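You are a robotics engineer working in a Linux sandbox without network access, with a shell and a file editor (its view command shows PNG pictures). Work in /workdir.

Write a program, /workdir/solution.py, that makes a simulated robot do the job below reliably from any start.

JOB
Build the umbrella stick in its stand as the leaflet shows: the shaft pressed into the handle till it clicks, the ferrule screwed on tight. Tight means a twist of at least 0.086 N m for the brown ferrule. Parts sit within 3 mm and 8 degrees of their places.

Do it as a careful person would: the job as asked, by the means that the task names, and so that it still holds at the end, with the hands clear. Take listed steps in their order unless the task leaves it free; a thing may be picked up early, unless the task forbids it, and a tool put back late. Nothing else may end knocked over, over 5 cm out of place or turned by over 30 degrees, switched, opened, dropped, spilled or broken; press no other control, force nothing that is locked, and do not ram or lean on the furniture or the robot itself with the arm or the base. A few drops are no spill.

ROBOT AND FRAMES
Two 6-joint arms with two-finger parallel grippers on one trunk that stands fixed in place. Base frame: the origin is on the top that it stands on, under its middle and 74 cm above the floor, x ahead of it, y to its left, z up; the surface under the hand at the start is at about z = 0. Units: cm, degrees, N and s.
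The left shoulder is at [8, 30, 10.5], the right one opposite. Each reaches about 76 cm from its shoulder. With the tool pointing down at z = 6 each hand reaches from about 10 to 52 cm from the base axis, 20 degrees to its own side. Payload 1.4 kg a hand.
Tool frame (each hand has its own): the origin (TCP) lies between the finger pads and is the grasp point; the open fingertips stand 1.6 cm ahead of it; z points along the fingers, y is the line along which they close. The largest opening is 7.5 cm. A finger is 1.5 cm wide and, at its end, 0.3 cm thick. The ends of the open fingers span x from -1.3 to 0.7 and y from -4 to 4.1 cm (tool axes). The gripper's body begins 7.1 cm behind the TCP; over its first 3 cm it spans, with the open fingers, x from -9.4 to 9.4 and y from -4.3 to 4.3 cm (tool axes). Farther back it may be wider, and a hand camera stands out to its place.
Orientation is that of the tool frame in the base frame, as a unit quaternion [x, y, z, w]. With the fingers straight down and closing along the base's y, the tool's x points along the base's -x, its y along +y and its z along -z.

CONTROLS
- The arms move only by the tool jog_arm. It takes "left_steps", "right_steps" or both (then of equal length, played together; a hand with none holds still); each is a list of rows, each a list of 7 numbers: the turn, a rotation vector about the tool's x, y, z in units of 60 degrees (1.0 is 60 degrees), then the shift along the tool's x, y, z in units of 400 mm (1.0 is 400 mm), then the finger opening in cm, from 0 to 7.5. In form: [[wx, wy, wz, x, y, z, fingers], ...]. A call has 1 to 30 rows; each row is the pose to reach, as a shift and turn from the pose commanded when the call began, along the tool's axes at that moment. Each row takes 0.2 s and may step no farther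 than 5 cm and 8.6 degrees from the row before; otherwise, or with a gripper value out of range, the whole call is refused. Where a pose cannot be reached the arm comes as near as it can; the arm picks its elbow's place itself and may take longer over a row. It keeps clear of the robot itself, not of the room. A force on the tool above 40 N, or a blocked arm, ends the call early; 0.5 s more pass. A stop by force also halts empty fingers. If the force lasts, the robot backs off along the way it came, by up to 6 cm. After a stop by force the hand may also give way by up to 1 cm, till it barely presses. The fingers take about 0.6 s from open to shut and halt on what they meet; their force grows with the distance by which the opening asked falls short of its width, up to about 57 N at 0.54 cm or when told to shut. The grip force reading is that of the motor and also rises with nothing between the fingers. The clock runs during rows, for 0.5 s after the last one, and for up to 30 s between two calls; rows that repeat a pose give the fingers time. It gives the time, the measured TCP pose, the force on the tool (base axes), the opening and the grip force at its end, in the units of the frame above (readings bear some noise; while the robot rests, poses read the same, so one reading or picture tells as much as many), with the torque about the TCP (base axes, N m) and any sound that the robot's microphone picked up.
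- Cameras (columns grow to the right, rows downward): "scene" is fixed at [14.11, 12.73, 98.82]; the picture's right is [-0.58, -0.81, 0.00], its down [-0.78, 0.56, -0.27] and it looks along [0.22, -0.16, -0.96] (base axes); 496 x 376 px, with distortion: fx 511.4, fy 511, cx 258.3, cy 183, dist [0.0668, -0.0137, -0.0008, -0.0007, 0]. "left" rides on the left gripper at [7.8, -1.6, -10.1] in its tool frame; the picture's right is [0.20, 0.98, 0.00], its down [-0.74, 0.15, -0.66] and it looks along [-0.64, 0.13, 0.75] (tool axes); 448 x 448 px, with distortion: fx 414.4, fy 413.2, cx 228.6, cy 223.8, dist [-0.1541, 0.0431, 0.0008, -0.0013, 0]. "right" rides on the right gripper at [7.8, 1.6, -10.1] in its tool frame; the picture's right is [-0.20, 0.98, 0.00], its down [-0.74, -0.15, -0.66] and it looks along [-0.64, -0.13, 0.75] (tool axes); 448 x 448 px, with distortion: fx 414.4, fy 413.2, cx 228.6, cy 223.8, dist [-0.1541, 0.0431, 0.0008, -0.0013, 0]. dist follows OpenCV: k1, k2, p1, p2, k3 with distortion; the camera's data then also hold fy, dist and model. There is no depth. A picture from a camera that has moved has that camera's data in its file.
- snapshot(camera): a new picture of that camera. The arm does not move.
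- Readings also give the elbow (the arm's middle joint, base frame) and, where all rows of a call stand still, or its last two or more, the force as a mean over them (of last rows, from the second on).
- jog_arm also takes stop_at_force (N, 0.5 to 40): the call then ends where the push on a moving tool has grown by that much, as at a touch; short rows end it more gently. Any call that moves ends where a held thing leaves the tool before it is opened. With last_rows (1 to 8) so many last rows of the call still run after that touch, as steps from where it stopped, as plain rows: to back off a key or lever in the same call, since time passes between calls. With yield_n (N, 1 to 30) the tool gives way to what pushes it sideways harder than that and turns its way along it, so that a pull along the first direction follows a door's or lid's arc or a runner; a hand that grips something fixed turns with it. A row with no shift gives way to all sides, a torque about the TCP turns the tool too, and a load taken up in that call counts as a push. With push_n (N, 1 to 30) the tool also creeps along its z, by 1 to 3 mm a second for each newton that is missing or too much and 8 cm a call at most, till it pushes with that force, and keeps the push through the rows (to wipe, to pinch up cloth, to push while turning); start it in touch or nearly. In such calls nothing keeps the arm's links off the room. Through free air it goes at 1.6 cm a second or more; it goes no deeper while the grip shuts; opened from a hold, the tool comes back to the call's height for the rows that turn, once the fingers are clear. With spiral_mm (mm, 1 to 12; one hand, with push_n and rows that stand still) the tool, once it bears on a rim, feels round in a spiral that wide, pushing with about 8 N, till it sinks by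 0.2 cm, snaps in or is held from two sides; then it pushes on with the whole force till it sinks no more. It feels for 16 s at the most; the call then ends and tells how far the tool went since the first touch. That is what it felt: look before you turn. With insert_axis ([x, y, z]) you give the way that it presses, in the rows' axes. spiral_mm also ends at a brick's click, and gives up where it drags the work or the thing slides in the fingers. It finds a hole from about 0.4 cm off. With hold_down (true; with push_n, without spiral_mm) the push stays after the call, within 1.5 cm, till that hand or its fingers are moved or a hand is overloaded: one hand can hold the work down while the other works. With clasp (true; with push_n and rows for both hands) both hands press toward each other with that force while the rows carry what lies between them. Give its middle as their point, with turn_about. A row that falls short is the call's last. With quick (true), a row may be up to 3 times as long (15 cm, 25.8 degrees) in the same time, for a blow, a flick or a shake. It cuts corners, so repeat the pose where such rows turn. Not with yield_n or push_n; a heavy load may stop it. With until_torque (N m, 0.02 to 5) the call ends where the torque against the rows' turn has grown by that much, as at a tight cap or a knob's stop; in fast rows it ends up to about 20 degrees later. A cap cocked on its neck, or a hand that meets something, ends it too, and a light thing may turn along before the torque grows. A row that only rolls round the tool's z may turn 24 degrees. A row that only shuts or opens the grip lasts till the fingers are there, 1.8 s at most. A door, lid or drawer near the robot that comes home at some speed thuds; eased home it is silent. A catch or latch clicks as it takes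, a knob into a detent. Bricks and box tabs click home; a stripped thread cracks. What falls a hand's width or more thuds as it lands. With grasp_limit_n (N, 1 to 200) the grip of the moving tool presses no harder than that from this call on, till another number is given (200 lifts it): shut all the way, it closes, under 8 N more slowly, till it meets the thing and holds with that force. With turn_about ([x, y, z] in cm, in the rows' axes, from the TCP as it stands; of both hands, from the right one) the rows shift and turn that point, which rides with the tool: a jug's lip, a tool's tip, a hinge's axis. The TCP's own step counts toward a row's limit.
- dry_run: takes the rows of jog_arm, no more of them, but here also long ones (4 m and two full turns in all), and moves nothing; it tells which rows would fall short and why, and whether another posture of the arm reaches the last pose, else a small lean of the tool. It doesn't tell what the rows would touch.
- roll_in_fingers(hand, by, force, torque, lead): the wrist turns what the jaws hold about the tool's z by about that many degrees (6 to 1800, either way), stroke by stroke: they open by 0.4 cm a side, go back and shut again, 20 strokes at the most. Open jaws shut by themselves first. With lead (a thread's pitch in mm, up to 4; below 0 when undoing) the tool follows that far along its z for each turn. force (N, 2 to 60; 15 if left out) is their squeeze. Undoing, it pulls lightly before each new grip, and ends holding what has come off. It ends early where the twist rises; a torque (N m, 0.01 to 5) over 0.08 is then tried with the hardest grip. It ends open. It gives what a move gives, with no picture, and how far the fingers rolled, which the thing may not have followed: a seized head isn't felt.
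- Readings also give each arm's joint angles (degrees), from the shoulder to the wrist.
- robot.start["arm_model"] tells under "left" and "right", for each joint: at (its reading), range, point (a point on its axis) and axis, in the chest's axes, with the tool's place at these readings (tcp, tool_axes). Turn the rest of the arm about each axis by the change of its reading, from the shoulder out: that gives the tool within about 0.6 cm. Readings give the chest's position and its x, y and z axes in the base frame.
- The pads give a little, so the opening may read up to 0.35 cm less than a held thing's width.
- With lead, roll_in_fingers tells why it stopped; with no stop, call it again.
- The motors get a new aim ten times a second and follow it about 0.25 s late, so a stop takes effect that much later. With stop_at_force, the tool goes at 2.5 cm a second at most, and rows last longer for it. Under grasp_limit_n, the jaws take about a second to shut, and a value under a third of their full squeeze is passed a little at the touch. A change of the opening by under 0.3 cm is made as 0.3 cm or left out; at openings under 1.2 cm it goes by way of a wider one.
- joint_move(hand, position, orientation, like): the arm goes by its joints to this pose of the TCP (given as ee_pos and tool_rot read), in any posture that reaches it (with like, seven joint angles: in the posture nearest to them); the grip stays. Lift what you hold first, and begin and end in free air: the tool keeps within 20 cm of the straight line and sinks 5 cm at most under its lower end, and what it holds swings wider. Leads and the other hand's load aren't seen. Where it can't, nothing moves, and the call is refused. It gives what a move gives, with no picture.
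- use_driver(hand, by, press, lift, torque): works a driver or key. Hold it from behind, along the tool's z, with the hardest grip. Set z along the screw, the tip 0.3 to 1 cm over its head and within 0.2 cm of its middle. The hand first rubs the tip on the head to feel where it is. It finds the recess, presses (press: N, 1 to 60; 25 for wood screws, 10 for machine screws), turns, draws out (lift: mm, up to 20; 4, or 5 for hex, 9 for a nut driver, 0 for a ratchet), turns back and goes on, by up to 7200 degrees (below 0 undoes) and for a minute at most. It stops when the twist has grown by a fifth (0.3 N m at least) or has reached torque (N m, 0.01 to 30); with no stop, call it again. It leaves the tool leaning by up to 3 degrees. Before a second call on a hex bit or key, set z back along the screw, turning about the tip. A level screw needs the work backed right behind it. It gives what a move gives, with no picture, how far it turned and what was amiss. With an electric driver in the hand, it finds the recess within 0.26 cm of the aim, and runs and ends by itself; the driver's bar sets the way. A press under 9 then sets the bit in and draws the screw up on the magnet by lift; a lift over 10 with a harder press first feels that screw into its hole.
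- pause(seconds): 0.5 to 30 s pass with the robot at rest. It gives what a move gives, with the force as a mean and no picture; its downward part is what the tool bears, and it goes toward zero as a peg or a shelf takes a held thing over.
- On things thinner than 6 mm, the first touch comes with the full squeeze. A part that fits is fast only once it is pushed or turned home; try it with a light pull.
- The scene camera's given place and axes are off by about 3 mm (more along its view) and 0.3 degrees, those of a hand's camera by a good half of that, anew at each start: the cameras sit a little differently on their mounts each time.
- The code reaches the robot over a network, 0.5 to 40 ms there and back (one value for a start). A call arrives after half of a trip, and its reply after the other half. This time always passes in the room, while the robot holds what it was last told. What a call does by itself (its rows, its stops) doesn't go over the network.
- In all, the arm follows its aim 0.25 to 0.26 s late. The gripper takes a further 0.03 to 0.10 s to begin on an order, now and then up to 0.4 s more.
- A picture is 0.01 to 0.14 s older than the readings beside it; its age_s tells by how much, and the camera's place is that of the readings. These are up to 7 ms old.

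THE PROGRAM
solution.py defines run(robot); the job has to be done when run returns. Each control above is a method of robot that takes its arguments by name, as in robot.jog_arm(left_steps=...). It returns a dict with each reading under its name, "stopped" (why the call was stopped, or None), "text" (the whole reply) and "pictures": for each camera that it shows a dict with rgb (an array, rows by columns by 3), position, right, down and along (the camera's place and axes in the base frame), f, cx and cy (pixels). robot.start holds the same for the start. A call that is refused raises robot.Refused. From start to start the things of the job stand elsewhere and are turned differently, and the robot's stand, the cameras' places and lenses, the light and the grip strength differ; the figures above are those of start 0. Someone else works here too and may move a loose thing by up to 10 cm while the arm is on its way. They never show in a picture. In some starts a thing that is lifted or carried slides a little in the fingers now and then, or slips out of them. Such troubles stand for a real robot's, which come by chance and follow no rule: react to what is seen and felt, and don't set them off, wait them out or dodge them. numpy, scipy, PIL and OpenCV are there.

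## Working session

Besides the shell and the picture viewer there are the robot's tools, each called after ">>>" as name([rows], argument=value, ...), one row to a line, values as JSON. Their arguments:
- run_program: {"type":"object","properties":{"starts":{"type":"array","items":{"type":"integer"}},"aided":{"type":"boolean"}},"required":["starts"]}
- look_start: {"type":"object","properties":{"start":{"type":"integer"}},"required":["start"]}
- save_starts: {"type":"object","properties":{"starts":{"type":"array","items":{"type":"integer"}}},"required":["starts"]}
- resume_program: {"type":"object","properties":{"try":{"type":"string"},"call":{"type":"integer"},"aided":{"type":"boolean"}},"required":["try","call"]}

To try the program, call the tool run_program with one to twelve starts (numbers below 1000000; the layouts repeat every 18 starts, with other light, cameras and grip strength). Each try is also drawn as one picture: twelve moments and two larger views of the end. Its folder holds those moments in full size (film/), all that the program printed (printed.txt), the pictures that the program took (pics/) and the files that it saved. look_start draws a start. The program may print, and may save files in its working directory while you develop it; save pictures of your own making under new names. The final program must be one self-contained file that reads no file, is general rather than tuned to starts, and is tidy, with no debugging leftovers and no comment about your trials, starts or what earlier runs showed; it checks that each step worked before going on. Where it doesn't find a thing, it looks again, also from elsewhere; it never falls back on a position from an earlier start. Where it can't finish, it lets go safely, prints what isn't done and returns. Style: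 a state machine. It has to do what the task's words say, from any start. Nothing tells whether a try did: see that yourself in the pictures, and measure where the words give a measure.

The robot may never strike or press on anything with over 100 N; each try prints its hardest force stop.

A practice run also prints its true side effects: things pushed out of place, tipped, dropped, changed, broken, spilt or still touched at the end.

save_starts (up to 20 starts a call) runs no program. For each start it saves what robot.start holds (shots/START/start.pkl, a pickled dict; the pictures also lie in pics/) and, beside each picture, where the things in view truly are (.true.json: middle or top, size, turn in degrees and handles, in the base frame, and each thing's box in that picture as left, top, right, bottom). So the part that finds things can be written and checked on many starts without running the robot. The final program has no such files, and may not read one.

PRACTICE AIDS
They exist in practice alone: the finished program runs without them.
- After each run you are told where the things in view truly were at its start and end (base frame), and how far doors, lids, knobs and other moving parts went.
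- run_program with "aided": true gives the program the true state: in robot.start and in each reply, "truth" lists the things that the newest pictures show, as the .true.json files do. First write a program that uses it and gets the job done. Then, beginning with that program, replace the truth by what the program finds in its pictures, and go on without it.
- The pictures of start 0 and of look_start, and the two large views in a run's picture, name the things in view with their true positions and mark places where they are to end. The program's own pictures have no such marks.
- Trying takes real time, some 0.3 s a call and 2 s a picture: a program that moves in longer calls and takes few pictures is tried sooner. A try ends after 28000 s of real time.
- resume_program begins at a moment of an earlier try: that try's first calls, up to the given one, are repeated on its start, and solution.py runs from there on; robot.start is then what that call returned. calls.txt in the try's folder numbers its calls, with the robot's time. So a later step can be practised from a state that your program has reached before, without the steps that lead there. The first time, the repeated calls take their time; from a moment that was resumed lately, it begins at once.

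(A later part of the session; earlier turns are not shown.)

>>> run_program(starts=[335,341,342,343,344,345,346,347,348,349,350,351], aided=true)

```text
start 335: the program ran to its end; ended at 371 s after 130 calls; force stops 0; side effects: none; picture: runs/030_start335/film.png
truly, at the start (base frame, cm): square blue handle middle [15.2, 24.4, 2.8], turned 146.0 degrees; yellow tip cup middle [17.9, 6.7, 0.9], turned 61.0 degrees; buffer spring middle [27.9, 14.7, 2.2], turned 17.0 degrees; slim runner middle [29.6, -3.7, 3.0], turned 5.0 degrees; white stop sleeve middle [43.3, -9.5, 1.1], turned -71.0 degrees; top notch middle [32.2, 7.2, 0.7], turned -130.0 degrees; green felt washer middle [34.5, -15.9, 2.1], turned -100.0 degrees; red rosette middle [23.7, 20.5, 2.1], turned -87.0 degrees; silver top cap middle [20.6, -19.7, 2.3], turned -100.0 degrees; short shaft middle [36.7, 21.1, 9.7], turned -87.0 degrees; brown ferrule middle [40.4, -4.5, 1.9], turned 33.0 degrees; teal upper shell middle [35.8, -30.5, 1.8], turned -90.0 degrees; red upper shell middle [35.8, -36.0, 1.8], turned -90.0 degrees; yellow upper shell middle [35.8, -41.5, 1.8], turned -90.0 degrees; shell board middle [30.0, -36.0, 0.5], turned -90.0 degrees; peg board middle [30.3, 17.8, 2.0], turned -87.0 degrees
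truly, at the end (base frame, cm): square blue handle middle [15.2, 24.4, 2.8], turned 146.0 degrees; yellow tip cup middle [17.9, 6.7, 0.9], turned 61.0 degrees; buffer spring middle [27.9, 14.7, 2.2], turned 17.0 degrees; slim runner middle [29.6, -3.7, 3.0], turned 5.0 degrees; white stop sleeve middle [43.3, -9.5, 1.1], turned -71.0 degrees; top notch middle [32.2, 7.2, 0.7], turned -130.0 degrees; green felt washer middle [34.5, -15.9, 2.1], turned -100.0 degrees; red rosette middle [23.7, 20.5, 2.1], turned -87.0 degrees; silver top cap middle [20.6, -19.7, 2.3], turned -100.0 degrees; short shaft middle [36.7, 21.1, 9.7], turned -87.0 degrees; brown ferrule middle [40.4, -4.5, 1.9], turned 33.0 degrees; teal lower shell middle [24.6, -36.0, 1.7], turned -90.0 degrees; yellow upper shell middle [35.8, -41.5, 1.8], turned -90.0 degrees; shell board middle [30.0, -36.0, 0.5], turned -90.0 degrees; yellow lower shell middle [24.6, -30.5, 1.7], turned -90.0 degrees; red upper shell middle [35.8, -36.0, 1.8], turned -90.0 degrees
Handle: no hand can get at it.
Handle: no hand can get at it.
Handle: no hand can get at it.
Handle: no hand can get at it.
Handle: no hand can get at it.
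Handle: no hand can get at it.
Handle: no hand can get at it.
Handle: no hand can get at it.
Not done: the handle is not on the stick; the shaft is not on the stick; the cup is not on the stick; the spring is not on the stick; the runner is not on the stick; the sleeve is not on the stick; the notch is not on the stick; the washer is not on the stick; the rosette is not on the stick; the cap is not on the stick; the ferrule is not on the stick.

start 341: the program ran to its end; ended at 1273 s after 771 calls; force stops 0; side effects: none; picture: runs/030_start341/film.png
truly, at the start (base frame, cm): square blue handle middle [36.2, 19.3, 3.7], turned 145.0 degrees; yellow tip cup middle [13.7, 2.8, 0.9], turned 21.0 degrees; buffer spring middle [40.0, 3.5, 1.3], turned 92.0 degrees; slim runner middle [16.4, -15.2, 2.2], turned 137.0 degrees; white stop sleeve middle [15.3, -5.1, 1.1], turned -13.0 degrees; top notch middle [26.0, 8.2, 1.5], turned -129.0 degrees; green felt washer middle [37.0, -5.0, 2.1], turned -81.0 degrees; red rosette middle [28.2, 27.2, 2.1], turned -105.0 degrees; silver top cap middle [25.0, -12.9, 2.3], turned -81.0 degrees; short shaft middle [40.8, 23.9, 9.7], turned -105.0 degrees; brown ferrule middle [40.9, 11.3, 1.9], turned 162.0 degrees; red upper shell middle [35.8, -31.0, 1.8], turned -90.0 degrees; teal upper shell middle [35.8, -25.5, 1.8], turned -90.0 degrees; yellow upper shell middle [35.8, -36.5, 1.8], turned -90.0 degrees; peg board middle [33.7, 22.6, 2.0], turned -105.0 degrees; shell board middle [30.0, -31.0, 0.5], turned -90.0 degrees
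truly, at the end (base frame, cm): square blue handle middle [30.0, 4.5, 3.6], turned -176.0 degrees; yellow tip cup middle [30.0, 4.5, 7.3], turned -5.0 degrees; buffer spring middle [30.0, 4.5, 8.0], turned 106.0 degrees; slim runner middle [30.0, 4.5, 11.5], turned 167.0 degrees; white stop sleeve middle [30.0, 4.5, 14.8], turned 17.0 degrees; red rosette middle [30.0, 4.5, 19.0], turned -134.0 degrees; silver top cap middle [30.0, 4.5, 19.6], turned -69.0 degrees; brown ferrule middle [30.0, 4.5, 21.9], turned 129.0 degrees; red lower shell middle [24.6, -36.5, 1.7], turned -90.0 degrees; teal lower shell middle [24.6, -31.0, 1.7], turned -90.0 degrees; yellow upper shell middle [35.8, -36.5, 1.8], turned -90.0 degrees; shell board middle [30.0, -31.0, 0.5], turned -90.0 degrees; red upper shell middle [35.8, -31.0, 1.8], turned -90.0 degrees; yellow lower shell middle [24.6, -25.5, 1.7], turned -90.0 degrees; teal upper shell middle [35.8, -25.5, 1.8], turned -90.0 degrees; peg board middle [33.6, 22.6, 2.0], turned -105.0 degrees
Handle: it is no longer where it was.
Ferrule: twist 0.16 N m.
The umbrella stick is built.

start 342: the program ran to its end; ended at 1390 s after 681 calls; force stops 0; side effects: none; picture: runs/030_start342/film.png
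truly, at the start (base frame, cm): square blue handle middle [47.9, 10.1, 2.8], turned -24.0 degrees; yellow tip cup middle [28.5, 8.6, 0.9], turned -40.0 degrees; buffer spring middle [49.4, 28.4, 1.3], turned -7.0 degrees; slim runner middle [18.6, 1.3, 2.2], turned -62.0 degrees; white stop sleeve middle [11.2, -12.3, 1.1], turned -56.0 degrees; top notch middle [37.5, 19.2, 1.6], turned 34.0 degrees; green felt washer middle [45.3, -7.0, 2.1], turned -83.0 degrees; red rosette middle [26.0, 23.5, 2.1], turned -92.0 degrees; silver top cap middle [33.2, -14.6, 2.3], turned -83.0 degrees; short shaft middle [39.0, 23.0, 9.7], turned -92.0 degrees; brown ferrule middle [42.9, 7.5, 1.9], turned 154.0 degrees; red upper shell middle [40.8, -31.0, 1.8], turned -90.0 degrees; teal upper shell middle [40.8, -25.5, 1.8], turned -90.0 degrees; yellow upper shell middle [40.8, -36.5, 1.8], turned -90.0 degrees; shell board middle [35.0, -31.0, 0.5], turned -90.0 degrees; teal lower shell middle [29.6, -31.0, 1.7], turned -90.0 degrees
truly, at the end (base frame, cm): square blue handle middle [35.0, 4.5, 3.6], turned -1.0 degrees; yellow tip cup middle [35.0, 4.6, 7.3], turned -27.0 degrees; slim runner middle [35.1, 4.5, 11.5], turned 173.0 degrees; white stop sleeve middle [35.0, 4.5, 14.8], turned -15.0 degrees; top notch middle [35.0, 4.6, 18.0], turned 10.0 degrees; green felt washer middle [22.1, -0.4, 0.2], turned 43.0 degrees; red rosette middle [26.0, 23.5, 2.1], turned -93.0 degrees; silver top cap middle [33.2, -14.6, 2.3], turned -83.0 degrees; short shaft middle [35.0, 4.5, 12.6], turned -113.0 degrees; brown ferrule middle [42.9, 7.5, 1.9], turned 154.0 degrees; red lower shell middle [29.6, -36.5, 1.7], turned -90.0 degrees; teal lower shell middle [29.6, -31.0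, 1.7], turned -90.0 degrees; yellow lower shell middle [29.6, -25.5, 1.7], turned -90.0 degrees; shell board middle [35.0, -31.0, 0.5], turned -90.0 degrees; yellow upper shell middle [40.8, -36.5, 1.8], turned -90.0 degrees; red upper shell middle [40.8, -31.0, 1.8], turned -90.0 degrees
Runner: it is no longer where it was.
Notch: the fingers did not close on it.
Not done: the washer is not on the stick; the rosette is not on the stick; the cap is not on the stick; the ferrule is not on the stick.

start 343: the program ran to its end; ended at 1174 s after 716 calls; force stops 0; side effects: none; picture: runs/030_start343/film.png
truly, at the start (base frame, cm): square blue handle middle [46.9, -0.4, 2.8], turned 97.0 degrees; yellow tip cup middle [49.1, 9.6, 0.9], turned -48.0 degrees; buffer spring middle [43.8, 7.6, 1.3], turned 91.0 degrees; slim runner middle [47.4, -8.3, 2.2], turned 112.0 degrees; white stop sleeve middle [25.6, -3.3, 1.1], turned 94.0 degrees; top notch middle [25.1, 1.6, 0.7], turned 119.0 degrees; green felt washer middle [37.4, -11.1, 2.1], turned -96.0 degrees; red rosette middle [22.2, 23.8, 2.1], turned -84.0 degrees; silver top cap middle [23.9, -15.7, 2.3], turned -96.0 degrees; short shaft middle [35.1, 25.2, 9.7], turned -84.0 degrees; brown ferrule middle [46.1, -14.0, 1.9], turned -28.0 degrees; red upper shell middle [40.8, -31.0, 1.8], turned -90.0 degrees; teal upper shell middle [40.8, -25.5, 1.8], turned -90.0 degrees; yellow upper shell middle [40.8, -36.5, 1.8], turned -90.0 degrees; shell board middle [35.0, -31.0, 0.5], turned -90.0 degrees; teal lower shell middle [29.6, -31.0, 1.7], turned -90.0 degrees
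truly, at the end (base frame, cm): square blue handle middle [35.0, 4.5, 3.6], turned -176.0 degrees; yellow tip cup middle [35.0, 4.6, 7.3], turned -56.0 degrees; slim runner middle [35.0, 4.5, 11.5], turned 153.0 degrees; red rosette middle [35.0, 4.5, 19.0], turned -119.0 degrees; silver top cap middle [35.0, 4.5, 19.6], turned -84.0 degrees; brown ferrule middle [35.0, 4.5, 21.9], turned -23.0 degrees; red lower shell middle [29.6, -36.5, 1.7], turned -90.0 degrees; teal lower shell middle [29.6, -31.0, 1.7], turned -90.0 degrees; yellow upper shell middle [40.8, -36.5, 1.8], turned -90.0 degrees; shell board middle [35.0, -31.0, 0.5], turned -90.0 degrees; yellow lower shell middle [29.6, -25.5, 1.7], turned -90.0 degrees; red upper shell middle [40.8, -31.0, 1.8], turned -90.0 degrees; peg board middle [29.0, 21.5, 2.0], turned -84.0 degrees; teal upper shell middle [40.8, -25.5, 1.8], turned -90.0 degrees; peg board middle [30.7, -13.4, 1.1], turned -96.0 degrees; button board middle [35.0, -74.0, 1.0], turned -90.0 degrees
Runner: it is no longer where it was.
Ferrule: twist 0.17 N m.
The umbrella stick is built.

start 344: the program ran to its end; ended at 1221 s after 750 calls; force stops 0; side effects: none; picture: runs/030_start344/film.png
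truly, at the start (base frame, cm): square blue handle middle [43.3, 13.5, 2.8], turned -150.0 degrees; yellow tip cup middle [46.5, 2.2, 0.9], turned 35.0 degrees; buffer spring middle [45.9, 8.2, 1.3], turned 180.0 degrees; slim runner middle [22.1, -11.7, 2.2], turned 56.0 degrees; white stop sleeve middle [50.0, -20.1, 1.1], turned 60.0 degrees; top notch middle [20.3, 15.9, 1.6], turned 35.0 degrees; green felt washer middle [41.5, -7.5, 2.1], turned -90.0 degrees; red rosette middle [20.9, 22.2, 2.1], turned -96.0 degrees; silver top cap middle [28.5, -13.5, 2.3], turned -90.0 degrees; short shaft middle [33.9, 20.9, 9.7], turned -96.0 degrees; brown ferrule middle [21.9, 4.5, 1.9], turned -13.0 degrees; red upper shell middle [40.8, -31.0, 1.8], turned -90.0 degrees; teal upper shell middle [40.8, -25.5, 1.8], turned -90.0 degrees; yellow upper shell middle [40.8, -36.5, 1.8], turned -90.0 degrees; shell board middle [35.0, -31.0, 0.5], turned -90.0 degrees; teal lower shell middle [29.6, -31.0, 1.7], turned -90.0 degrees
truly, at the end (base frame, cm): square blue handle middle [35.0, 4.5, 3.6], turned -86.0 degrees; yellow tip cup middle [35.0, 4.5, 7.3], turned 33.0 degrees; slim runner middle [35.0, 4.5, 11.5], turned 83.0 degrees; red rosette middle [35.0, 4.5, 19.0], turned -120.0 degrees; silver top cap middle [35.0, 4.5, 19.6], turned -85.0 degrees; brown ferrule middle [35.0, 4.5, 21.9], turned -63.0 degrees; red lower shell middle [29.6, -36.5, 1.7], turned -90.0 degrees; teal lower shell middle [29.6, -31.0, 1.7], turned -90.0 degrees; yellow upper shell middle [40.8, -36.5, 1.8], turned -90.0 degrees; shell board middle [35.0, -31.0, 0.5], turned -90.0 degrees; yellow lower shell middle [29.6, -25.5, 1.7], turned -90.0 degrees; red upper shell middle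 [40.8, -31.0, 1.8], turned -90.0 degrees; teal upper shell middle [40.8, -25.5, 1.8], turned -90.0 degrees; peg board middle [27.1, 18.5, 2.0], turned -96.0 degrees; button board middle [35.0, -74.0, 1.0], turned -90.0 degrees; peg board middle [35.0, -10.5, 1.1], turned -90.0 degrees
Ferrule: twist 0.17 N m.
The umbrella stick is built.

start 345: the program ran to its end; ended at 1303 s after 774 calls; force stops 0; side effects: none; picture: runs/030_start345/film.png
truly, at the start (base frame, cm): square blue handle middle [44.7, 22.8, 2.8], turned -80.0 degrees; yellow tip cup middle [22.8, -11.6, 1.8], turned 158.0 degrees; buffer spring middle [29.5, 23.6, 1.3], turned 160.0 degrees; slim runner middle [16.5, 4.9, 2.2], turned -10.0 degrees; white stop sleeve middle [45.0, 0.2, 1.1], turned 134.0 degrees; top notch middle [31.3, 29.2, 0.7], turned -32.0 degrees; green felt washer middle [31.7, -11.6, 2.1], turned -81.0 degrees; red rosette middle [23.3, 15.5, 2.1], turned -91.0 degrees; silver top cap middle [19.8, -19.6, 2.3], turned -81.0 degrees; short shaft middle [36.3, 15.3, 9.7], turned -91.0 degrees; brown ferrule middle [42.9, 8.7, 1.9], turned 47.0 degrees; teal upper shell middle [35.8, -30.5, 1.8], turned -90.0 degrees; red upper shell middle [35.8, -36.0, 1.8], turned -90.0 degrees; yellow upper shell middle [35.8, -41.5, 1.8], turned -90.0 degrees; shell board middle [30.0, -36.0, 0.5], turned -90.0 degrees; yellow lower shell middle [24.6, -30.5, 1.7], turned -90.0 degrees
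truly, at the end (base frame, cm): square blue handle middle [30.0, -0.5, 3.6], turned -175.0 degrees; yellow tip cup middle [30.0, -0.5, 7.3], turned 173.0 degrees; slim runner middle [30.0, -0.5, 11.5], turned -29.0 degrees; white stop sleeve middle [30.0, -0.5, 14.8], turned 157.0 degrees; top notch middle [30.0, -0.5, 18.0], turned -88.0 degrees; green felt washer middle [30.0, -0.5, 18.8], turned -86.0 degrees; red rosette middle [30.0, -0.5, 19.0], turned -124.0 degrees; silver top cap middle [30.0, -0.5, 19.6], turned -82.0 degrees; short shaft middle [30.0, -0.5, 12.6], turned -80.0 degrees; brown ferrule middle [30.0, -0.5, 21.9], turned -16.0 degrees; red lower shell middle [24.6, -41.5, 1.7], turned -90.0 degrees; teal lower shell middle [24.6, -36.0, 1.7], turned -90.0 degrees; yellow upper shell middle [35.8, -41.5, 1.8], turned -90.0 degrees; shell board middle [30.0, -36.0, 0.5], turned -90.0 degrees; yellow lower shell middle [24.6, -30.5, 1.7], turned -90.0 degrees; red upper shell middle [35.8, -36.0, 1.8], turned -90.0 degrees
Ferrule: twist 0.13 N m.
The umbrella stick is built.

start 346: the program ran to its end; ended at 1542 s after 865 calls; force stops 0; side effects: none; picture: runs/030_start346/film.png
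truly, at the start (base frame, cm): square blue handle middle [49.2, -15.2, 2.8], turned -52.0 degrees; yellow tip cup middle [46.3, 6.6, 0.9], turned -35.0 degrees; buffer spring middle [13.3, 16.7, 1.3], turned 123.0 degrees; slim runner middle [35.9, 0.6, 3.0], turned 163.0 degrees; white stop sleeve middle [10.8, -3.2, 1.1], turned 64.0 degrees; top notch middle [20.3, 2.0, 0.7], turned -49.0 degrees; green felt washer middle [41.5, -7.5, 2.1], turned -90.0 degrees; red rosette middle [34.7, 25.3, 2.1], turned -94.0 degrees; silver top cap middle [28.5, -13.5, 2.3], turned -90.0 degrees; short shaft middle [47.6, 24.3, 9.7], turned -94.0 degrees; brown ferrule middle [28.1, 9.2, 1.9], turned -43.0 degrees; red upper shell middle [40.8, -31.0, 1.8], turned -90.0 degrees; teal upper shell middle [40.8, -25.5, 1.8], turned -90.0 degrees; peg board middle [40.9, 21.8, 2.0], turned -94.0 degrees; yellow upper shell middle [40.8, -36.5, 1.8], turned -90.0 degrees; shell board middle [35.0, -31.0, 0.5], turned -90.0 degrees
truly, at the end (base frame, cm): square blue handle middle [35.0, 4.5, 3.6], turned 4.0 degrees; yellow tip cup middle [35.0, 4.5, 7.3], turned -25.0 degrees; buffer spring middle [35.0, 4.5, 8.0], turned 120.0 degrees; slim runner middle [35.1, 4.5, 11.5], turned -138.0 degrees; white stop sleeve middle [35.1, 4.5, 14.8], turned 107.0 degrees; red rosette middle [35.0, 4.5, 19.0], turned -121.0 degrees; silver top cap middle [35.0, 4.5, 19.6], turned -83.0 degrees; brown ferrule middle [35.0, 4.5, 21.9], turned -80.0 degrees; red lower shell middle [29.6, -36.5, 1.7], turned -90.0 degrees; teal lower shell middle [29.6, -31.0, 1.7], turned -90.0 degrees; yellow upper shell middle [40.8, -36.5, 1.8], turned -90.0 degrees; shell board middle [35.0, -31.0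, 0.5], turned -90.0 degrees; yellow lower shell middle [29.6, -25.5, 1.7], turned -90.0 degrees; red upper shell middle [40.8, -31.0, 1.8], turned -90.0 degrees; teal upper shell middle [40.8, -25.5, 1.8], turned -90.0 degrees; peg board middle [40.8, 21.9, 2.0], turned -94.0 degrees
Spring: it is no longer where it was.
Spring: no hand can get at it.
Ferrule: twist 0.12 N m.
The umbrella stick is built.

start 347: the program ran to its end; ended at 1261 s after 755 calls; force stops 0; side effects: none; picture: runs/030_start347/film.png
truly, at the start (base frame, cm): square blue handle middle [42.8, 33.5, 2.8], turned -49.0 degrees; yellow tip cup middle [10.0, -4.1, 0.9], turned -59.0 degrees; buffer spring middle [24.2, 32.9, 1.3], turned 67.0 degrees; slim runner middle [27.2, 0.6, 2.2], turned 7.0 degrees; white stop sleeve middle [20.1, -2.8, 1.1], turned 55.0 degrees; top notch middle [22.9, 6.3, 0.7], turned 108.0 degrees; green felt washer middle [41.5, -7.5, 2.1], turned -90.0 degrees; red rosette middle [24.0, 22.2, 2.1], turned -95.0 degrees; silver top cap middle [28.5, -13.5, 2.3], turned -90.0 degrees; short shaft middle [37.0, 21.2, 9.7], turned -95.0 degrees; brown ferrule middle [43.4, -19.6, 1.9], turned -27.0 degrees; red upper shell middle [40.8, -31.0, 1.8], turned -90.0 degrees; teal upper shell middle [40.8, -25.5, 1.8], turned -90.0 degrees; yellow upper shell middle [40.8, -36.5, 1.8], turned -90.0 degrees; shell board middle [35.0, -31.0, 0.5], turned -90.0 degrees; teal lower shell middle [29.6, -31.0, 1.7], turned -90.0 degrees
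truly, at the end (base frame, cm): square blue handle middle [35.0, 4.5, 3.6], turned -97.0 degrees; yellow tip cup middle [35.0, 4.5, 7.3], turned -130.0 degrees; slim runner middle [35.0, 4.5, 11.5], turned -4.0 degrees; red rosette middle [35.0, 4.5, 19.0], turned -145.0 degrees; silver top cap middle [35.0, 4.5, 19.6], turned -105.0 degrees; brown ferrule middle [35.0, 4.5, 21.9], turned -45.0 degrees; red lower shell middle [29.6, -36.5, 1.7], turned -90.0 degrees; teal lower shell middle [29.6, -31.0, 1.7], turned -90.0 degrees; yellow upper shell middle [40.8, -36.5, 1.8], turned -90.0 degrees; shell board middle [35.0, -31.0, 0.5], turned -90.0 degrees; yellow lower shell middle [29.6, -25.5, 1.7], turned -90.0 degrees; red upper shell middle [40.8, -31.0, 1.8], turned -90.0 degrees; teal upper shell middle [40.8, -25.5, 1.8], turned -90.0 degrees; peg board middle [29.5, 19.0, 2.0], turned -93.0 degrees; button board middle [35.0, -74.0, 1.0], turned -90.0 degrees; peg board middle [35.1, -10.4, 1.1], turned -90.0 degrees
Ferrule: twist 0.30 N m.
The umbrella stick is built.

start 348: the program ran to its end; ended at 1205 s after 734 calls; force stops 0; side effects: none; picture: runs/030_start348/film.png
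truly, at the start (base frame, cm): square blue handle middle [41.8, -1.0, 2.8], turned 168.0 degrees; yellow tip cup middle [48.0, 3.3, 0.9], turned -74.0 degrees; buffer spring middle [19.3, 16.6, 1.3], turned 97.0 degrees; slim runner middle [49.1, -16.7, 2.2], turned -132.0 degrees; white stop sleeve middle [27.5, -8.9, 1.1], turned 2.0 degrees; top notch middle [23.5, -4.6, 0.7], turned -107.0 degrees; green felt washer middle [37.8, -14.7, 2.1], turned -86.0 degrees; red rosette middle [31.4, 19.4, 2.1], turned -94.0 degrees; silver top cap middle [25.2, -21.5, 2.3], turned -86.0 degrees; short shaft middle [44.3, 18.5, 9.7], turned -94.0 degrees; brown ferrule middle [49.4, -2.3, 1.9], turned -173.0 degrees; teal upper shell middle [40.8, -30.5, 1.8], turned -90.0 degrees; red upper shell middle [40.8, -36.0, 1.8], turned -90.0 degrees; shell board middle [35.0, -36.0, 0.5], turned -90.0 degrees; yellow upper shell middle [40.8, -41.5, 1.8], turned -90.0 degrees; teal lower shell middle [29.6, -36.0, 1.7], turned -90.0 degrees
truly, at the end (base frame, cm): square blue handle middle [35.0, -0.5, 3.6], turned 94.0 degrees; yellow tip cup middle [35.0, -0.5, 7.3], turned -77.0 degrees; slim runner middle [35.0, -0.5, 11.5], turned -98.0 degrees; white stop sleeve middle [35.0, -0.5, 14.8], turned 30.0 degrees; top notch middle [35.0, -0.5, 18.0], turned -96.0 degrees; green felt washer middle [35.0, -0.5, 18.8], turned -85.0 degrees; red rosette middle [35.0, -0.5, 19.0], turned -118.0 degrees; silver top cap middle [35.0, -0.5, 19.6], turned -75.0 degrees; short shaft middle [35.0, -0.5, 12.6], turned -89.0 degrees; brown ferrule middle [35.0, -0.5, 21.9], turned 141.0 degrees; red lower shell middle [29.6, -41.5, 1.7], turned -90.0 degrees; teal lower shell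 middle [29.6, -36.0, 1.7], turned -90.0 degrees; yellow lower shell middle [29.6, -30.5, 1.7], turned -90.0 degrees; shell board middle [35.0, -36.0, 0.5], turned -90.0 degrees; yellow upper shell middle [40.8, -41.5, 1.8], turned -90.0 degrees; red upper shell middle [40.8, -36.0, 1.8], turned -90.0 degrees
Ferrule: twist 0.13 N m.
The umbrella stick is built.

start 349: the program ran to its end; ended at 1373 s after 846 calls; force stops 0; side effects: none; picture: runs/030_start349/film.png
truly, at the start (base frame, cm): square blue handle middle [34.9, 15.6, 2.4], turned 165.0 degrees; yellow tip cup middle [22.7, -8.1, 1.8], turned -160.0 degrees; buffer spring middle [20.9, 8.4, 1.3], turned 108.0 degrees; slim runner middle [49.2, -19.3, 2.2], turned -174.0 degrees; white stop sleeve middle [45.0, 3.2, 1.1], turned 115.0 degrees; top notch middle [29.9, 7.5, 0.8], turned 171.0 degrees; green felt washer middle [32.5, -7.0, 2.1], turned -78.0 degrees; red rosette middle [28.4, 26.7, 2.1], turned -106.0 degrees; silver top cap middle [21.0, -15.6, 2.3], turned -78.0 degrees; short shaft middle [40.9, 23.2, 9.7], turned -106.0 degrees; brown ferrule middle [40.9, -6.5, 1.9], turned 28.0 degrees; red upper shell middle [40.8, -31.0, 1.8], turned -90.0 degrees; teal upper shell middle [40.8, -25.5, 1.8], turned -90.0 degrees; yellow upper shell middle [40.8, -36.5, 1.8], turned -90.0 degrees; shell board middle [35.0, -31.0, 0.5], turned -90.0 degrees; teal lower shell middle [29.6, -31.0, 1.7], turned -90.0 degrees
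truly, at the end (base frame, cm): square blue handle middle [35.0, 4.5, 3.6], turned -176.0 degrees; yellow tip cup middle [35.0, 4.4, 7.3], turned -147.0 degrees; slim runner middle [35.0, 4.5, 11.5], turned -135.0 degrees; red rosette middle [35.0, 4.5, 19.0], turned -129.0 degrees; silver top cap middle [35.0, 4.5, 19.6], turned -62.0 degrees; brown ferrule middle [35.0, 4.5, 21.9], turned 3.0 degrees; red lower shell middle [29.6, -36.5, 1.7], turned -90.0 degrees; teal lower shell middle [29.6, -31.0, 1.7], turned -90.0 degrees; yellow upper shell middle [40.8, -36.5, 1.8], turned -90.0 degrees; shell board middle [35.0, -31.0, 0.5], turned -90.0 degrees; yellow lower shell middle [29.6, -25.5, 1.7], turned -90.0 degrees; red upper shell middle [40.8, -31.0, 1.8], turned -90.0 degrees; teal upper shell middle [40.8, -25.5, 1.8], turned -90.0 degrees; peg board middle [33.9, 22.0, 2.0], turned -106.0 degrees; peg board middle [26.8, -11.3, 1.1], turned -78.0 degrees; button board middle [35.0, -74.0, 1.0], turned -90.0 degrees
Ferrule: twist 0.18 N m.
The umbrella stick is built.

start 350: the program ran to its end; ended at 1280 s after 815 calls; force stops 0; side effects: none; picture: runs/030_start350/film.png
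truly, at the start (base frame, cm): square blue handle middle [39.0, 30.1, 2.8], turned -107.0 degrees; yellow tip cup middle [19.1, -3.0, 0.9], turned -143.0 degrees; buffer spring middle [12.6, 14.6, 1.3], turned -178.0 degrees; slim runner middle [47.5, 19.8, 2.2], turned -7.0 degrees; white stop sleeve middle [19.5, 12.8, 1.1], turned -67.0 degrees; top notch middle [46.7, 6.6, 0.7], turned -157.0 degrees; green felt washer middle [44.8, -9.1, 2.1], turned -90.0 degrees; red rosette middle [27.2, 22.0, 2.1], turned -92.0 degrees; silver top cap middle [31.8, -15.0, 2.3], turned -90.0 degrees; short shaft middle [40.2, 21.5, 9.7], turned -92.0 degrees; brown ferrule middle [37.6, -0.2, 2.7], turned -45.0 degrees; red upper shell middle [40.8, -31.0, 1.8], turned -90.0 degrees; teal upper shell middle [40.8, -25.5, 1.8], turned -90.0 degrees; yellow upper shell middle [40.8, -36.5, 1.8], turned -90.0 degrees; shell board middle [35.0, -31.0, 0.5], turned -90.0 degrees; teal lower shell middle [29.6, -31.0, 1.7], turned -90.0 degrees
truly, at the end (base frame, cm): square blue handle middle [34.8, 4.7, 4.2], turned -90.0 degrees; yellow tip cup middle [34.3, 5.1, 7.9], turned -112.0 degrees; buffer spring middle [34.2, 5.2, 8.5], turned 140.0 degrees; slim runner middle [33.8, 5.6, 12.0], turned 61.0 degrees; white stop sleeve middle [33.4, 6.0, 15.2], turned -74.0 degrees; top notch middle [33.1, 6.3, 18.4], turned -160.0 degrees; green felt washer middle [33.0, 6.4, 19.2], turned -135.0 degrees; red rosette middle [32.9, 6.5, 19.5], turned -90.0 degrees; silver top cap middle [31.4, 15.3, 1.3], turned 76.0 degrees; short shaft middle [33.7, 5.7, 13.1], turned -86.0 degrees; brown ferrule middle [37.6, -0.2, 2.7], turned -45.0 degrees; peg board middle [33.5, 18.6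, 2.0], turned -93.0 degrees; handle leaflet middle [63.4, -52.5, 13.3], turned -90.0 degrees; yellow upper shell middle [40.8, -36.5, 1.8], turned -90.0 degrees; red upper shell middle [40.8, -31.0, 1.8], turned -90.0 degrees; red lower shell middle [29.6, -36.5, 1.7], turned -90.0 degrees
Runner: it is no longer where it was.
Washer: a move ended early: stopped in row 5 (left hand): the held thing left the tool; the commanded pose is now the measured one.
Washer: it slipped out of the fingers.
Washer: it is not to be seen on the stand.
Cap: a move ended early: out of reach.
Cap: it sits in the fingers so that it cannot be brought to the stand.
Cap: a move ended early: stopped in row 23 (right hand): the arm was blocked (hand on something outside); the commanded pose is now the measured one.
Cap: a move ended early: stopped in row 10 (right hand): the arm was blocked (hand on something outside); the commanded pose is now the measured one.
Cap: a straight move is out of reach.
Cap: it sits in the fingers so that it cannot be brought to the stand.
Cap: a straight move is out of reach.
Cap: it sits in the fingers so that it cannot be brought to the stand.
Clearing the hands: a move ended early: stopped in row 30 (right hand): the arm was blocked; the commanded pose is now the measured one.
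Clearing the hands: a move ended early: stopped in row 30 (right hand): the arm was blocked; the commanded pose is now the measured one.
Not done: the cap is not on the stick; the ferrule is not on the stick.

start 351: the program ran to its end; ended at 1260 s after 767 calls; force stops 0; side effects: none; picture: runs/030_start351/film.png
truly, at the start (base frame, cm): square blue handle middle [17.4, 22.0, 2.8], turned -167.0 degrees; yellow tip cup middle [47.6, 1.8, 0.9], turned -166.0 degrees; buffer spring middle [32.0, 28.1, 1.3], turned 66.0 degrees; slim runner middle [49.4, 16.3, 2.2], turned 121.0 degrees; white stop sleeve middle [14.1, -9.8, 1.1], turned 141.0 degrees; top notch middle [20.8, 5.9, 0.7], turned 78.0 degrees; green felt washer middle [38.8, -11.3, 2.1], turned -80.0 degrees; red rosette middle [29.2, 20.3, 2.1], turned -92.0 degrees; silver top cap middle [27.1, -19.6, 2.3], turned -80.0 degrees; short shaft middle [42.2, 19.7, 9.7], turned -92.0 degrees; brown ferrule middle [27.3, -0.9, 1.9], turned 160.0 degrees; teal upper shell middle [40.8, -30.5, 1.8], turned -90.0 degrees; red upper shell middle [40.8, -36.0, 1.8], turned -90.0 degrees; shell board middle [35.0, -36.0, 0.5], turned -90.0 degrees; yellow lower shell middle [29.6, -30.5, 1.7], turned -90.0 degrees; yellow upper shell middle [40.8, -41.5, 1.8], turned -90.0 degrees
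truly, at the end (base frame, cm): square blue handle middle [35.0, -0.5, 3.6], turned 95.0 degrees; yellow tip cup middle [35.0, -0.5, 7.3], turned -168.0 degrees; buffer spring middle [35.0, -0.5, 8.0], turned 28.0 degrees; slim runner middle [35.0, -0.5, 11.5], turned 100.0 degrees; white stop sleeve middle [35.0, -0.5, 14.8], turned 174.0 degrees; top notch middle [35.0, -0.5, 18.0], turned 54.0 degrees; green felt washer middle [35.0, -0.5, 18.8], turned -96.0 degrees; red rosette middle [35.0, -0.6, 19.0], turned -121.0 degrees; silver top cap middle [35.0, -0.5, 19.6], turned -71.0 degrees; short shaft middle [35.0, -0.5, 12.6], turned -101.0 degrees; brown ferrule middle [35.0, -0.5, 21.9], turned 139.0 degrees; red lower shell middle [29.6, -41.5, 1.7], turned -90.0 degrees; teal lower shell middle [29.6, -36.0, 1.7], turned -90.0 degrees; yellow lower shell middle [29.6, -30.5, 1.7], turned -90.0 degrees; shell board middle [35.0, -36.0, 0.5], turned -90.0 degrees; yellow upper shell middle [40.8, -41.5, 1.8], turned -90.0 degrees
Ferrule: twist 0.15 N m.
The umbrella stick is built.
```

```bash
cd /workdir && grep -v "REPLY" runs/030_start335/log.txt | cut -c1-200 | head -40; sed -n 60,182p src/h_plan.py
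```

```text
[0 0s] == WAKE None
[8 16s] fixture stand 0.96 [29.5  -0.75  0.  ] 0 2
[8 16s] fixture board 1 0.92 [ 27.15 -18.03   0.  ] 171 2
[8 16s] fixture board 2 0.86 [30.04 18.28  0.  ] 3 2
[8 16s] == SURVEY None
[53 107s] calibrated 22 4508 [array([ 0.63, -0.98,  0.61, -3.4 ,  0.41, -0.77]), array([-0.01,  0.21, -0.93, -0.35,  1.13,  2.37])] [ 0.02 -0.44  0.  ] [array([30.56, -0.53]), array([ 28.12, -17.94]),
[53 107s] holder [0.51 0.23 0.23 0.23]
[58 143s] holder [37.68 21.31  0.9 ] 0.53 [-0.13 -0.4   0.  ]
[58 143s] hints handle [(0.46, array([16., 25.]))]
[64 161s]   verify handle [15.86 24.6   2.8 ] 2 0.62 [15.64 24.81  2.81] [ 0. -0.  1.]
[64 161s] hints rosette [(0.85, array([24., 21.])), (0.32, array([ 39., -37.])), (0.31, array([ 35., -36.]))]
[64 161s]   verify rosette [24.5  20.65  2.05] 3 0.88 [24.45 20.7   2.04] [-0.  0.  1.]
[64 161s] hints washer [(0.87, array([ 35., -16.])), (0.21, array([ 33., -31.])), (0.19, array([ 38., -31.]))]
[64 161s]   verify washer [ 35.02 -16.14   2.05] 2 0.84 [ 34.93 -16.12   2.18] [ 0. -0.  1.]
[64 161s] hints cup [(0.59, array([18.,  7.])), (0.3, array([ 27., -31.])), (0.12, array([ 24., -31.]))]
[68 172s]   verify cup [18.33  6.59  1.57] 2 0.82 [18.38  6.74  1.15] [0. 0. 1.]
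[68 172s] hints ferrule [(0.55, array([41., -5.])), (0.13, array([24., 20.]))]
[68 172s]   verify ferrule [40.98 -4.69  1.9 ] 3 0.64 [40.87 -4.65  1.93] [0. 0. 1.]
[68 172s] hints cap [(0.66, array([ 21., -20.])), (0.51, array([33., -4.])), (0.42, array([28., -5.])), (0.34, array([45., 43.])), (0.3, array([44., -9.])), (0.29, array([58., 21.])), (0.26, array([-1
[68 172s]   verify cap [ 21.07 -19.81   2.32] 2 0.66 [ 21.26 -19.75   2.34] [ 0. -0.  1.]
[68 172s]   verify cap [33.41 -4.3   1.22] 2 0.4 [33.12 -2.82  2.25] [0.74 0.06 0.67]
[68 172s]   verify cap [27.64 -4.88  2.27] 3 0.36 [27.44 -4.42  1.76] [ 0.02 -0.88  0.47]
[68 172s] hints runner [(0.67, array([30., -4.])), (0.43, array([32.,  6.])), (0.22, array([17., 25.])), (0.21, array([60., 42.])), (0.19, array([45., 43.])), (0.15, array([15., 23.]))]
[68 172s]   verify runner [30.25 -3.81  3.  ] 2 0.65 [30.19 -3.73  2.9 ] [-0.  0.  1.]
[68 172s]   verify runner [32.1   6.01  2.2 ] 3 0.32 [31.32  5.94  1.27] [ 0.79  0.61 -0.08]
[68 172s] hints notch [(0.62, array([33.,  7.])), (0.3, array([45., 43.])), (0.27, array([60., 42.])), (0.17, array([16., 29.])), (0.15, array([18., 27.])), (0.15, array([15., 26.]))]
[68 172s]   verify notch [32.97  7.13  0.65] 3 0.71 [33.11  7.23  0.67] [0. 0. 1.]
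[68 172s] hints sleeve [(0.73, array([ 44., -10.])), (0.51, array([29., 15.])), (0.22, array([59., 36.])), (0.2, array([45., 32.])), (0.18, array([17., 25.])), (0.16, array([46., 39.])), (0.16, array(
[68 172s]   verify sleeve [44.21 -9.69  1.1 ] 2 0.76 [44.19 -9.72  1.08] [-0.  0.  1.]
[68 172s]   verify sleeve [28.71 14.89  2.  ] 3 0.19 [28.72 14.75  2.24] [0. 0. 1.]
[68 172s] hints spring [(0.55, array([29., 15.])), (0.23, array([45., 32.])), (0.21, array([59., 36.])), (0.2, array([17., 25.])), (0.17, array([17., 29.])), (0.16, array([45., 39.])), (0.12, array([ 
[68 172s]   verify spring [28.63 14.74  2.2 ] 3 0.56 [28.67 14.76  2.14] [-0.  0.  1.]
[68 172s] == NEXT None
[68 172s] == PICK handle
[68 172s] TROUBLE no hand can get at it 
[68 172s] == RECOVER handle
[70 196s] == FIND handle
[72 202s] fixture board 1 0.92 [ 28.17 -17.93   0.  ] 171 1
[72 202s] fixture board 2 0.85 [31.25 18.25  0.  ] 0 1
[72 202s] hints handle [(0.45, array([16., 25.]))]
    """Chooses how to take a part so that it can be brought to its place."""

    def __init__(self, rig, bench):
        self.rig, self.bench = rig, bench

    def reaches(self, arm, tools, opening, skip=(), margin=2.5):
        """The arm's gaps at some tool poses with the other arm parked, or None if one is out of reach."""
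        motors = [arm.chain.motors(tool, margin) for tool in tools]
        if any(q is None for q in motors):
            return None
        partner = self.bench.parked(self.rig.other(arm))
        return np.min(self.rig.gaps(arm, np.array(motors), skip, opening, False, partner), 0)

    def stance(self, arm, name, hold, caution=1.0):
        """The part's upright pose over the stand, at height zero, in which an arm brings it to its seat best."""
        stand, seat = self.bench.things["stand"].place, PARTS[name].seat
        heights = seat if name in ("handle", "shaft") else max(seat, 10.0), MOUTHS[name] + HOVER[name]
        radial = heading(stand[:3, 3] - arm.chain.base) - azimuth_of(hold)
        yaws = radial + np.array([0, 12, -12, 25, -25, 40, -40, 55, -55])
        if name == "handle":
            yaws = sorted(heading(stand[:3, 0]) + np.arange(4) * 90, key=lambda yaw: abs(wrap(yaw - radial)))[:2]
        for yaw in yaws:
            place = pose(stand[:3, 3], spin(2, yaw))
            gaps = self.reaches(arm, [moved(place, UP * z) @ hold for z in heights], PARTS[name].width + 1,
                                ("stick", "later", "stand", name), 4 * caution)
            if gaps is not None and gaps.min() > 0.8 * caution:
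                return place
        return None

    def holds(self, thing, direct):
        """Ways to take a part, each with a cost: direct ones suit its way onto the stick, the others only lift it."""
        name, place = thing.name, squared_up(thing)
        lying, flat = bool(place[2, 2] < 0.5), self.bench.lies_flat(thing)
        frames = [place] + [place @ pose(2 * thing.shape.middle, spin(0, 180))] * (lying and name in REVERSIBLE)
        azimuths = range(0, 360, 90 if name == "handle" or lying else 12)
        if lying:
            leans = {60: 0, 56: 0.3, 64: 0.6, 72: 1.2, 80: 1.8, 90: 2.4} if direct else {56: 0, 90: 1, -90: 1, 75: 1.3, -75: 1.3, 105: 1.3, -105: 1.3}
        elif direct:
            leans = {57: 0, 60: 0.5, 54: 0.5} if name == "shaft" else {38: flat, 32: 0.6, 44: 0.6 + flat}
        else:
            leans = {15: 0, 30: 0.3, 0: 0.5, -8: 0.8, -15: 1, -28: 1.5, 45: 1.5, 58: 2}
        depths = (0.3, 0, -0.2) if lying else (0,) if flat else (0, -0.25)
        for frame, azimuth, lean, depth in itertools.product(frames, azimuths, leans, depths):
            hold = hold_on(name, azimuth, lean, depth, flat)
            tool = frame @ hold
            if -36 < lean_of(tool) < 62 and abs(tool[2, 1]) < 0.3:
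                yield leans[lean] + 4 * abs(tool[2, 1]) - 3 * depth, frame, hold

    def grasp(self, thing, direct=True):
        """The best grasp of a part, or None. Sets the part's frame to suit."""
        name, options = thing.name, []
        self.bench.mind_clutter(middle_of(thing))
        for (cost, frame, hold), arm in itertools.product(self.holds(thing, direct), self.rig.arms):
            q = arm.chain.motors(frame @ hold, 4.0)
            if q is not None:
                options.append((cost + (q[5] / 70) ** 2 + 8 / arm.chain.room(q), arm, frame, hold))
        skip = [name] + ["holder"] * (name == "shaft") + ["stick"] * self.bench.is_mounted(thing) + ["later"] * (name == "handle")
        sunk = self.bench.support(name, middle_of(thing)) - carry(thing.place, thing.shape.points)[:, 2].min()
        best, fits = None, {}
        for cost, arm, frame, hold in sorted(options, key=lambda option: option[0]):
            if best is not None and cost > best[0]:
                break
            tool = moved(frame @ hold, UP * max(sunk, 0.0))
            rise = -5.5 * tool[:3, 2] + UP if name == "shaft" and frame[2, 2] > 0.5 else 4.5 * UP - 2 * tool[:3, 2]
            for spare in (1.7, 1.0):
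                opening = PARTS[name].width + spare
                tools = [moved(tool, rise * share) for share in (0, 0.18, 0.55, 1)] + [moved(tool, LIFT[name] * UP)]
                gaps = self.reaches(arm, tools, opening, skip)
                if gaps is None or gaps.min() < 0.1:
                    continue
                key = arm.hand, round(lean_of(hold))
                if direct and key not in fits:
                    fits[key] = self.stance(arm, name, hold) is not None
                total = cost + 5 * max(0, 1.0 - gaps[1:].min()) + 6 * max(0, 0.25 - gaps[0]) + 1.7 - spare
                if fits.get(key, True) and (best is None or total < best[0]):
                    roomy = self.reaches(arm, tools[2:4], OPEN, skip).min() > 1.2
                    best = total, frame, Grasp(arm, hold, opening, rise, OPEN if roomy else opening)
        if best is None:
            return None
        thing.place = best[1]
        return best[2]

    def will_be_free(self, thing):
        """Whether a hand will get at a part when the stick stands."""
        self.rig.obstacles["later"] = [prism(self.bench.things["stand"].place, radius=2.0, top=SHAFT_TIP)]
        try:
            return self.grasp(thing.at(thing.place)) is not None
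        finally:
            del self.rig.obstacles["later"]

    def free_spots(self):
        """Places on the bare table with room all round, the roomiest first."""
        grid = np.mgrid[14:49:2, -24:33:2, 0:1].reshape(3, -1).T.astype(float)
        grid = grid[self.bench.open_table(grid, 5.0)]
        others = [p for key, group in self.rig.obstacles.items() if key != "clutter" for p in group]
        others += [prism(pose(cell), radius=1.3, top=3) for cell in self.bench.clutter]
        room = np.minimum(prism_distance(grid, others).min(1), norm(grid - self.bench.things["stand"].place[:3, 3], axis=1) - 7)
        spots = []
        for k in np.argsort(0.05 * norm(grid - (30, 0, 0), axis=1) - np.minimum(room, 6)):
            if room[k] > 2.5 and all(norm(grid[k] - spot) > 3 for spot in spots):
                spots.append(grid[k])
        return spots[:12]

    def resting_place(self, arm):
        """Where to put the held part down, upright if it can be done, so that it can be taken for mounting."""
        held, fallback, upright = arm.load, None, lean_of(inverse(arm.load.place))
        leans = [lean for lean in (upright, upright - 90 * np.sign(upright)) if -37 < lean < 62]
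        for lean, spot in itertools.product(leans, self.free_spots()):
            self.bench.mind_clutter(spot)
            for swerve in sorted(range(-165, 181, 45 if lean == upright else 15), key=abs):
                rotation = leaning(heading(spot - arm.chain.base) + swerve, lean) @ held.place[:3, :3]
                centre = spot - UP * ((held.shape.points - held.shape.middle) @ rotation[2]).min()
                place = pose(centre - rotation @ held.shape.middle, rotation)
                tool = release_pose(held, place)
                gaps = self.reaches(arm, [tool, moved(tool, 6 * UP)], PARTS[held.name].width + 1.4)
                if gaps is not None and gaps.min() > 0.1:
                    fallback = place if fallback is None else fallback
                    if all(self.will_be_free(Thing(held.name, moved(place, rotation=spin(2, error), about=centre)))
                           for error in (0, -9, 9)):
                        return place
        if fallback is None:
            raise Trouble("there is no room to put it down")
        return fallback
```

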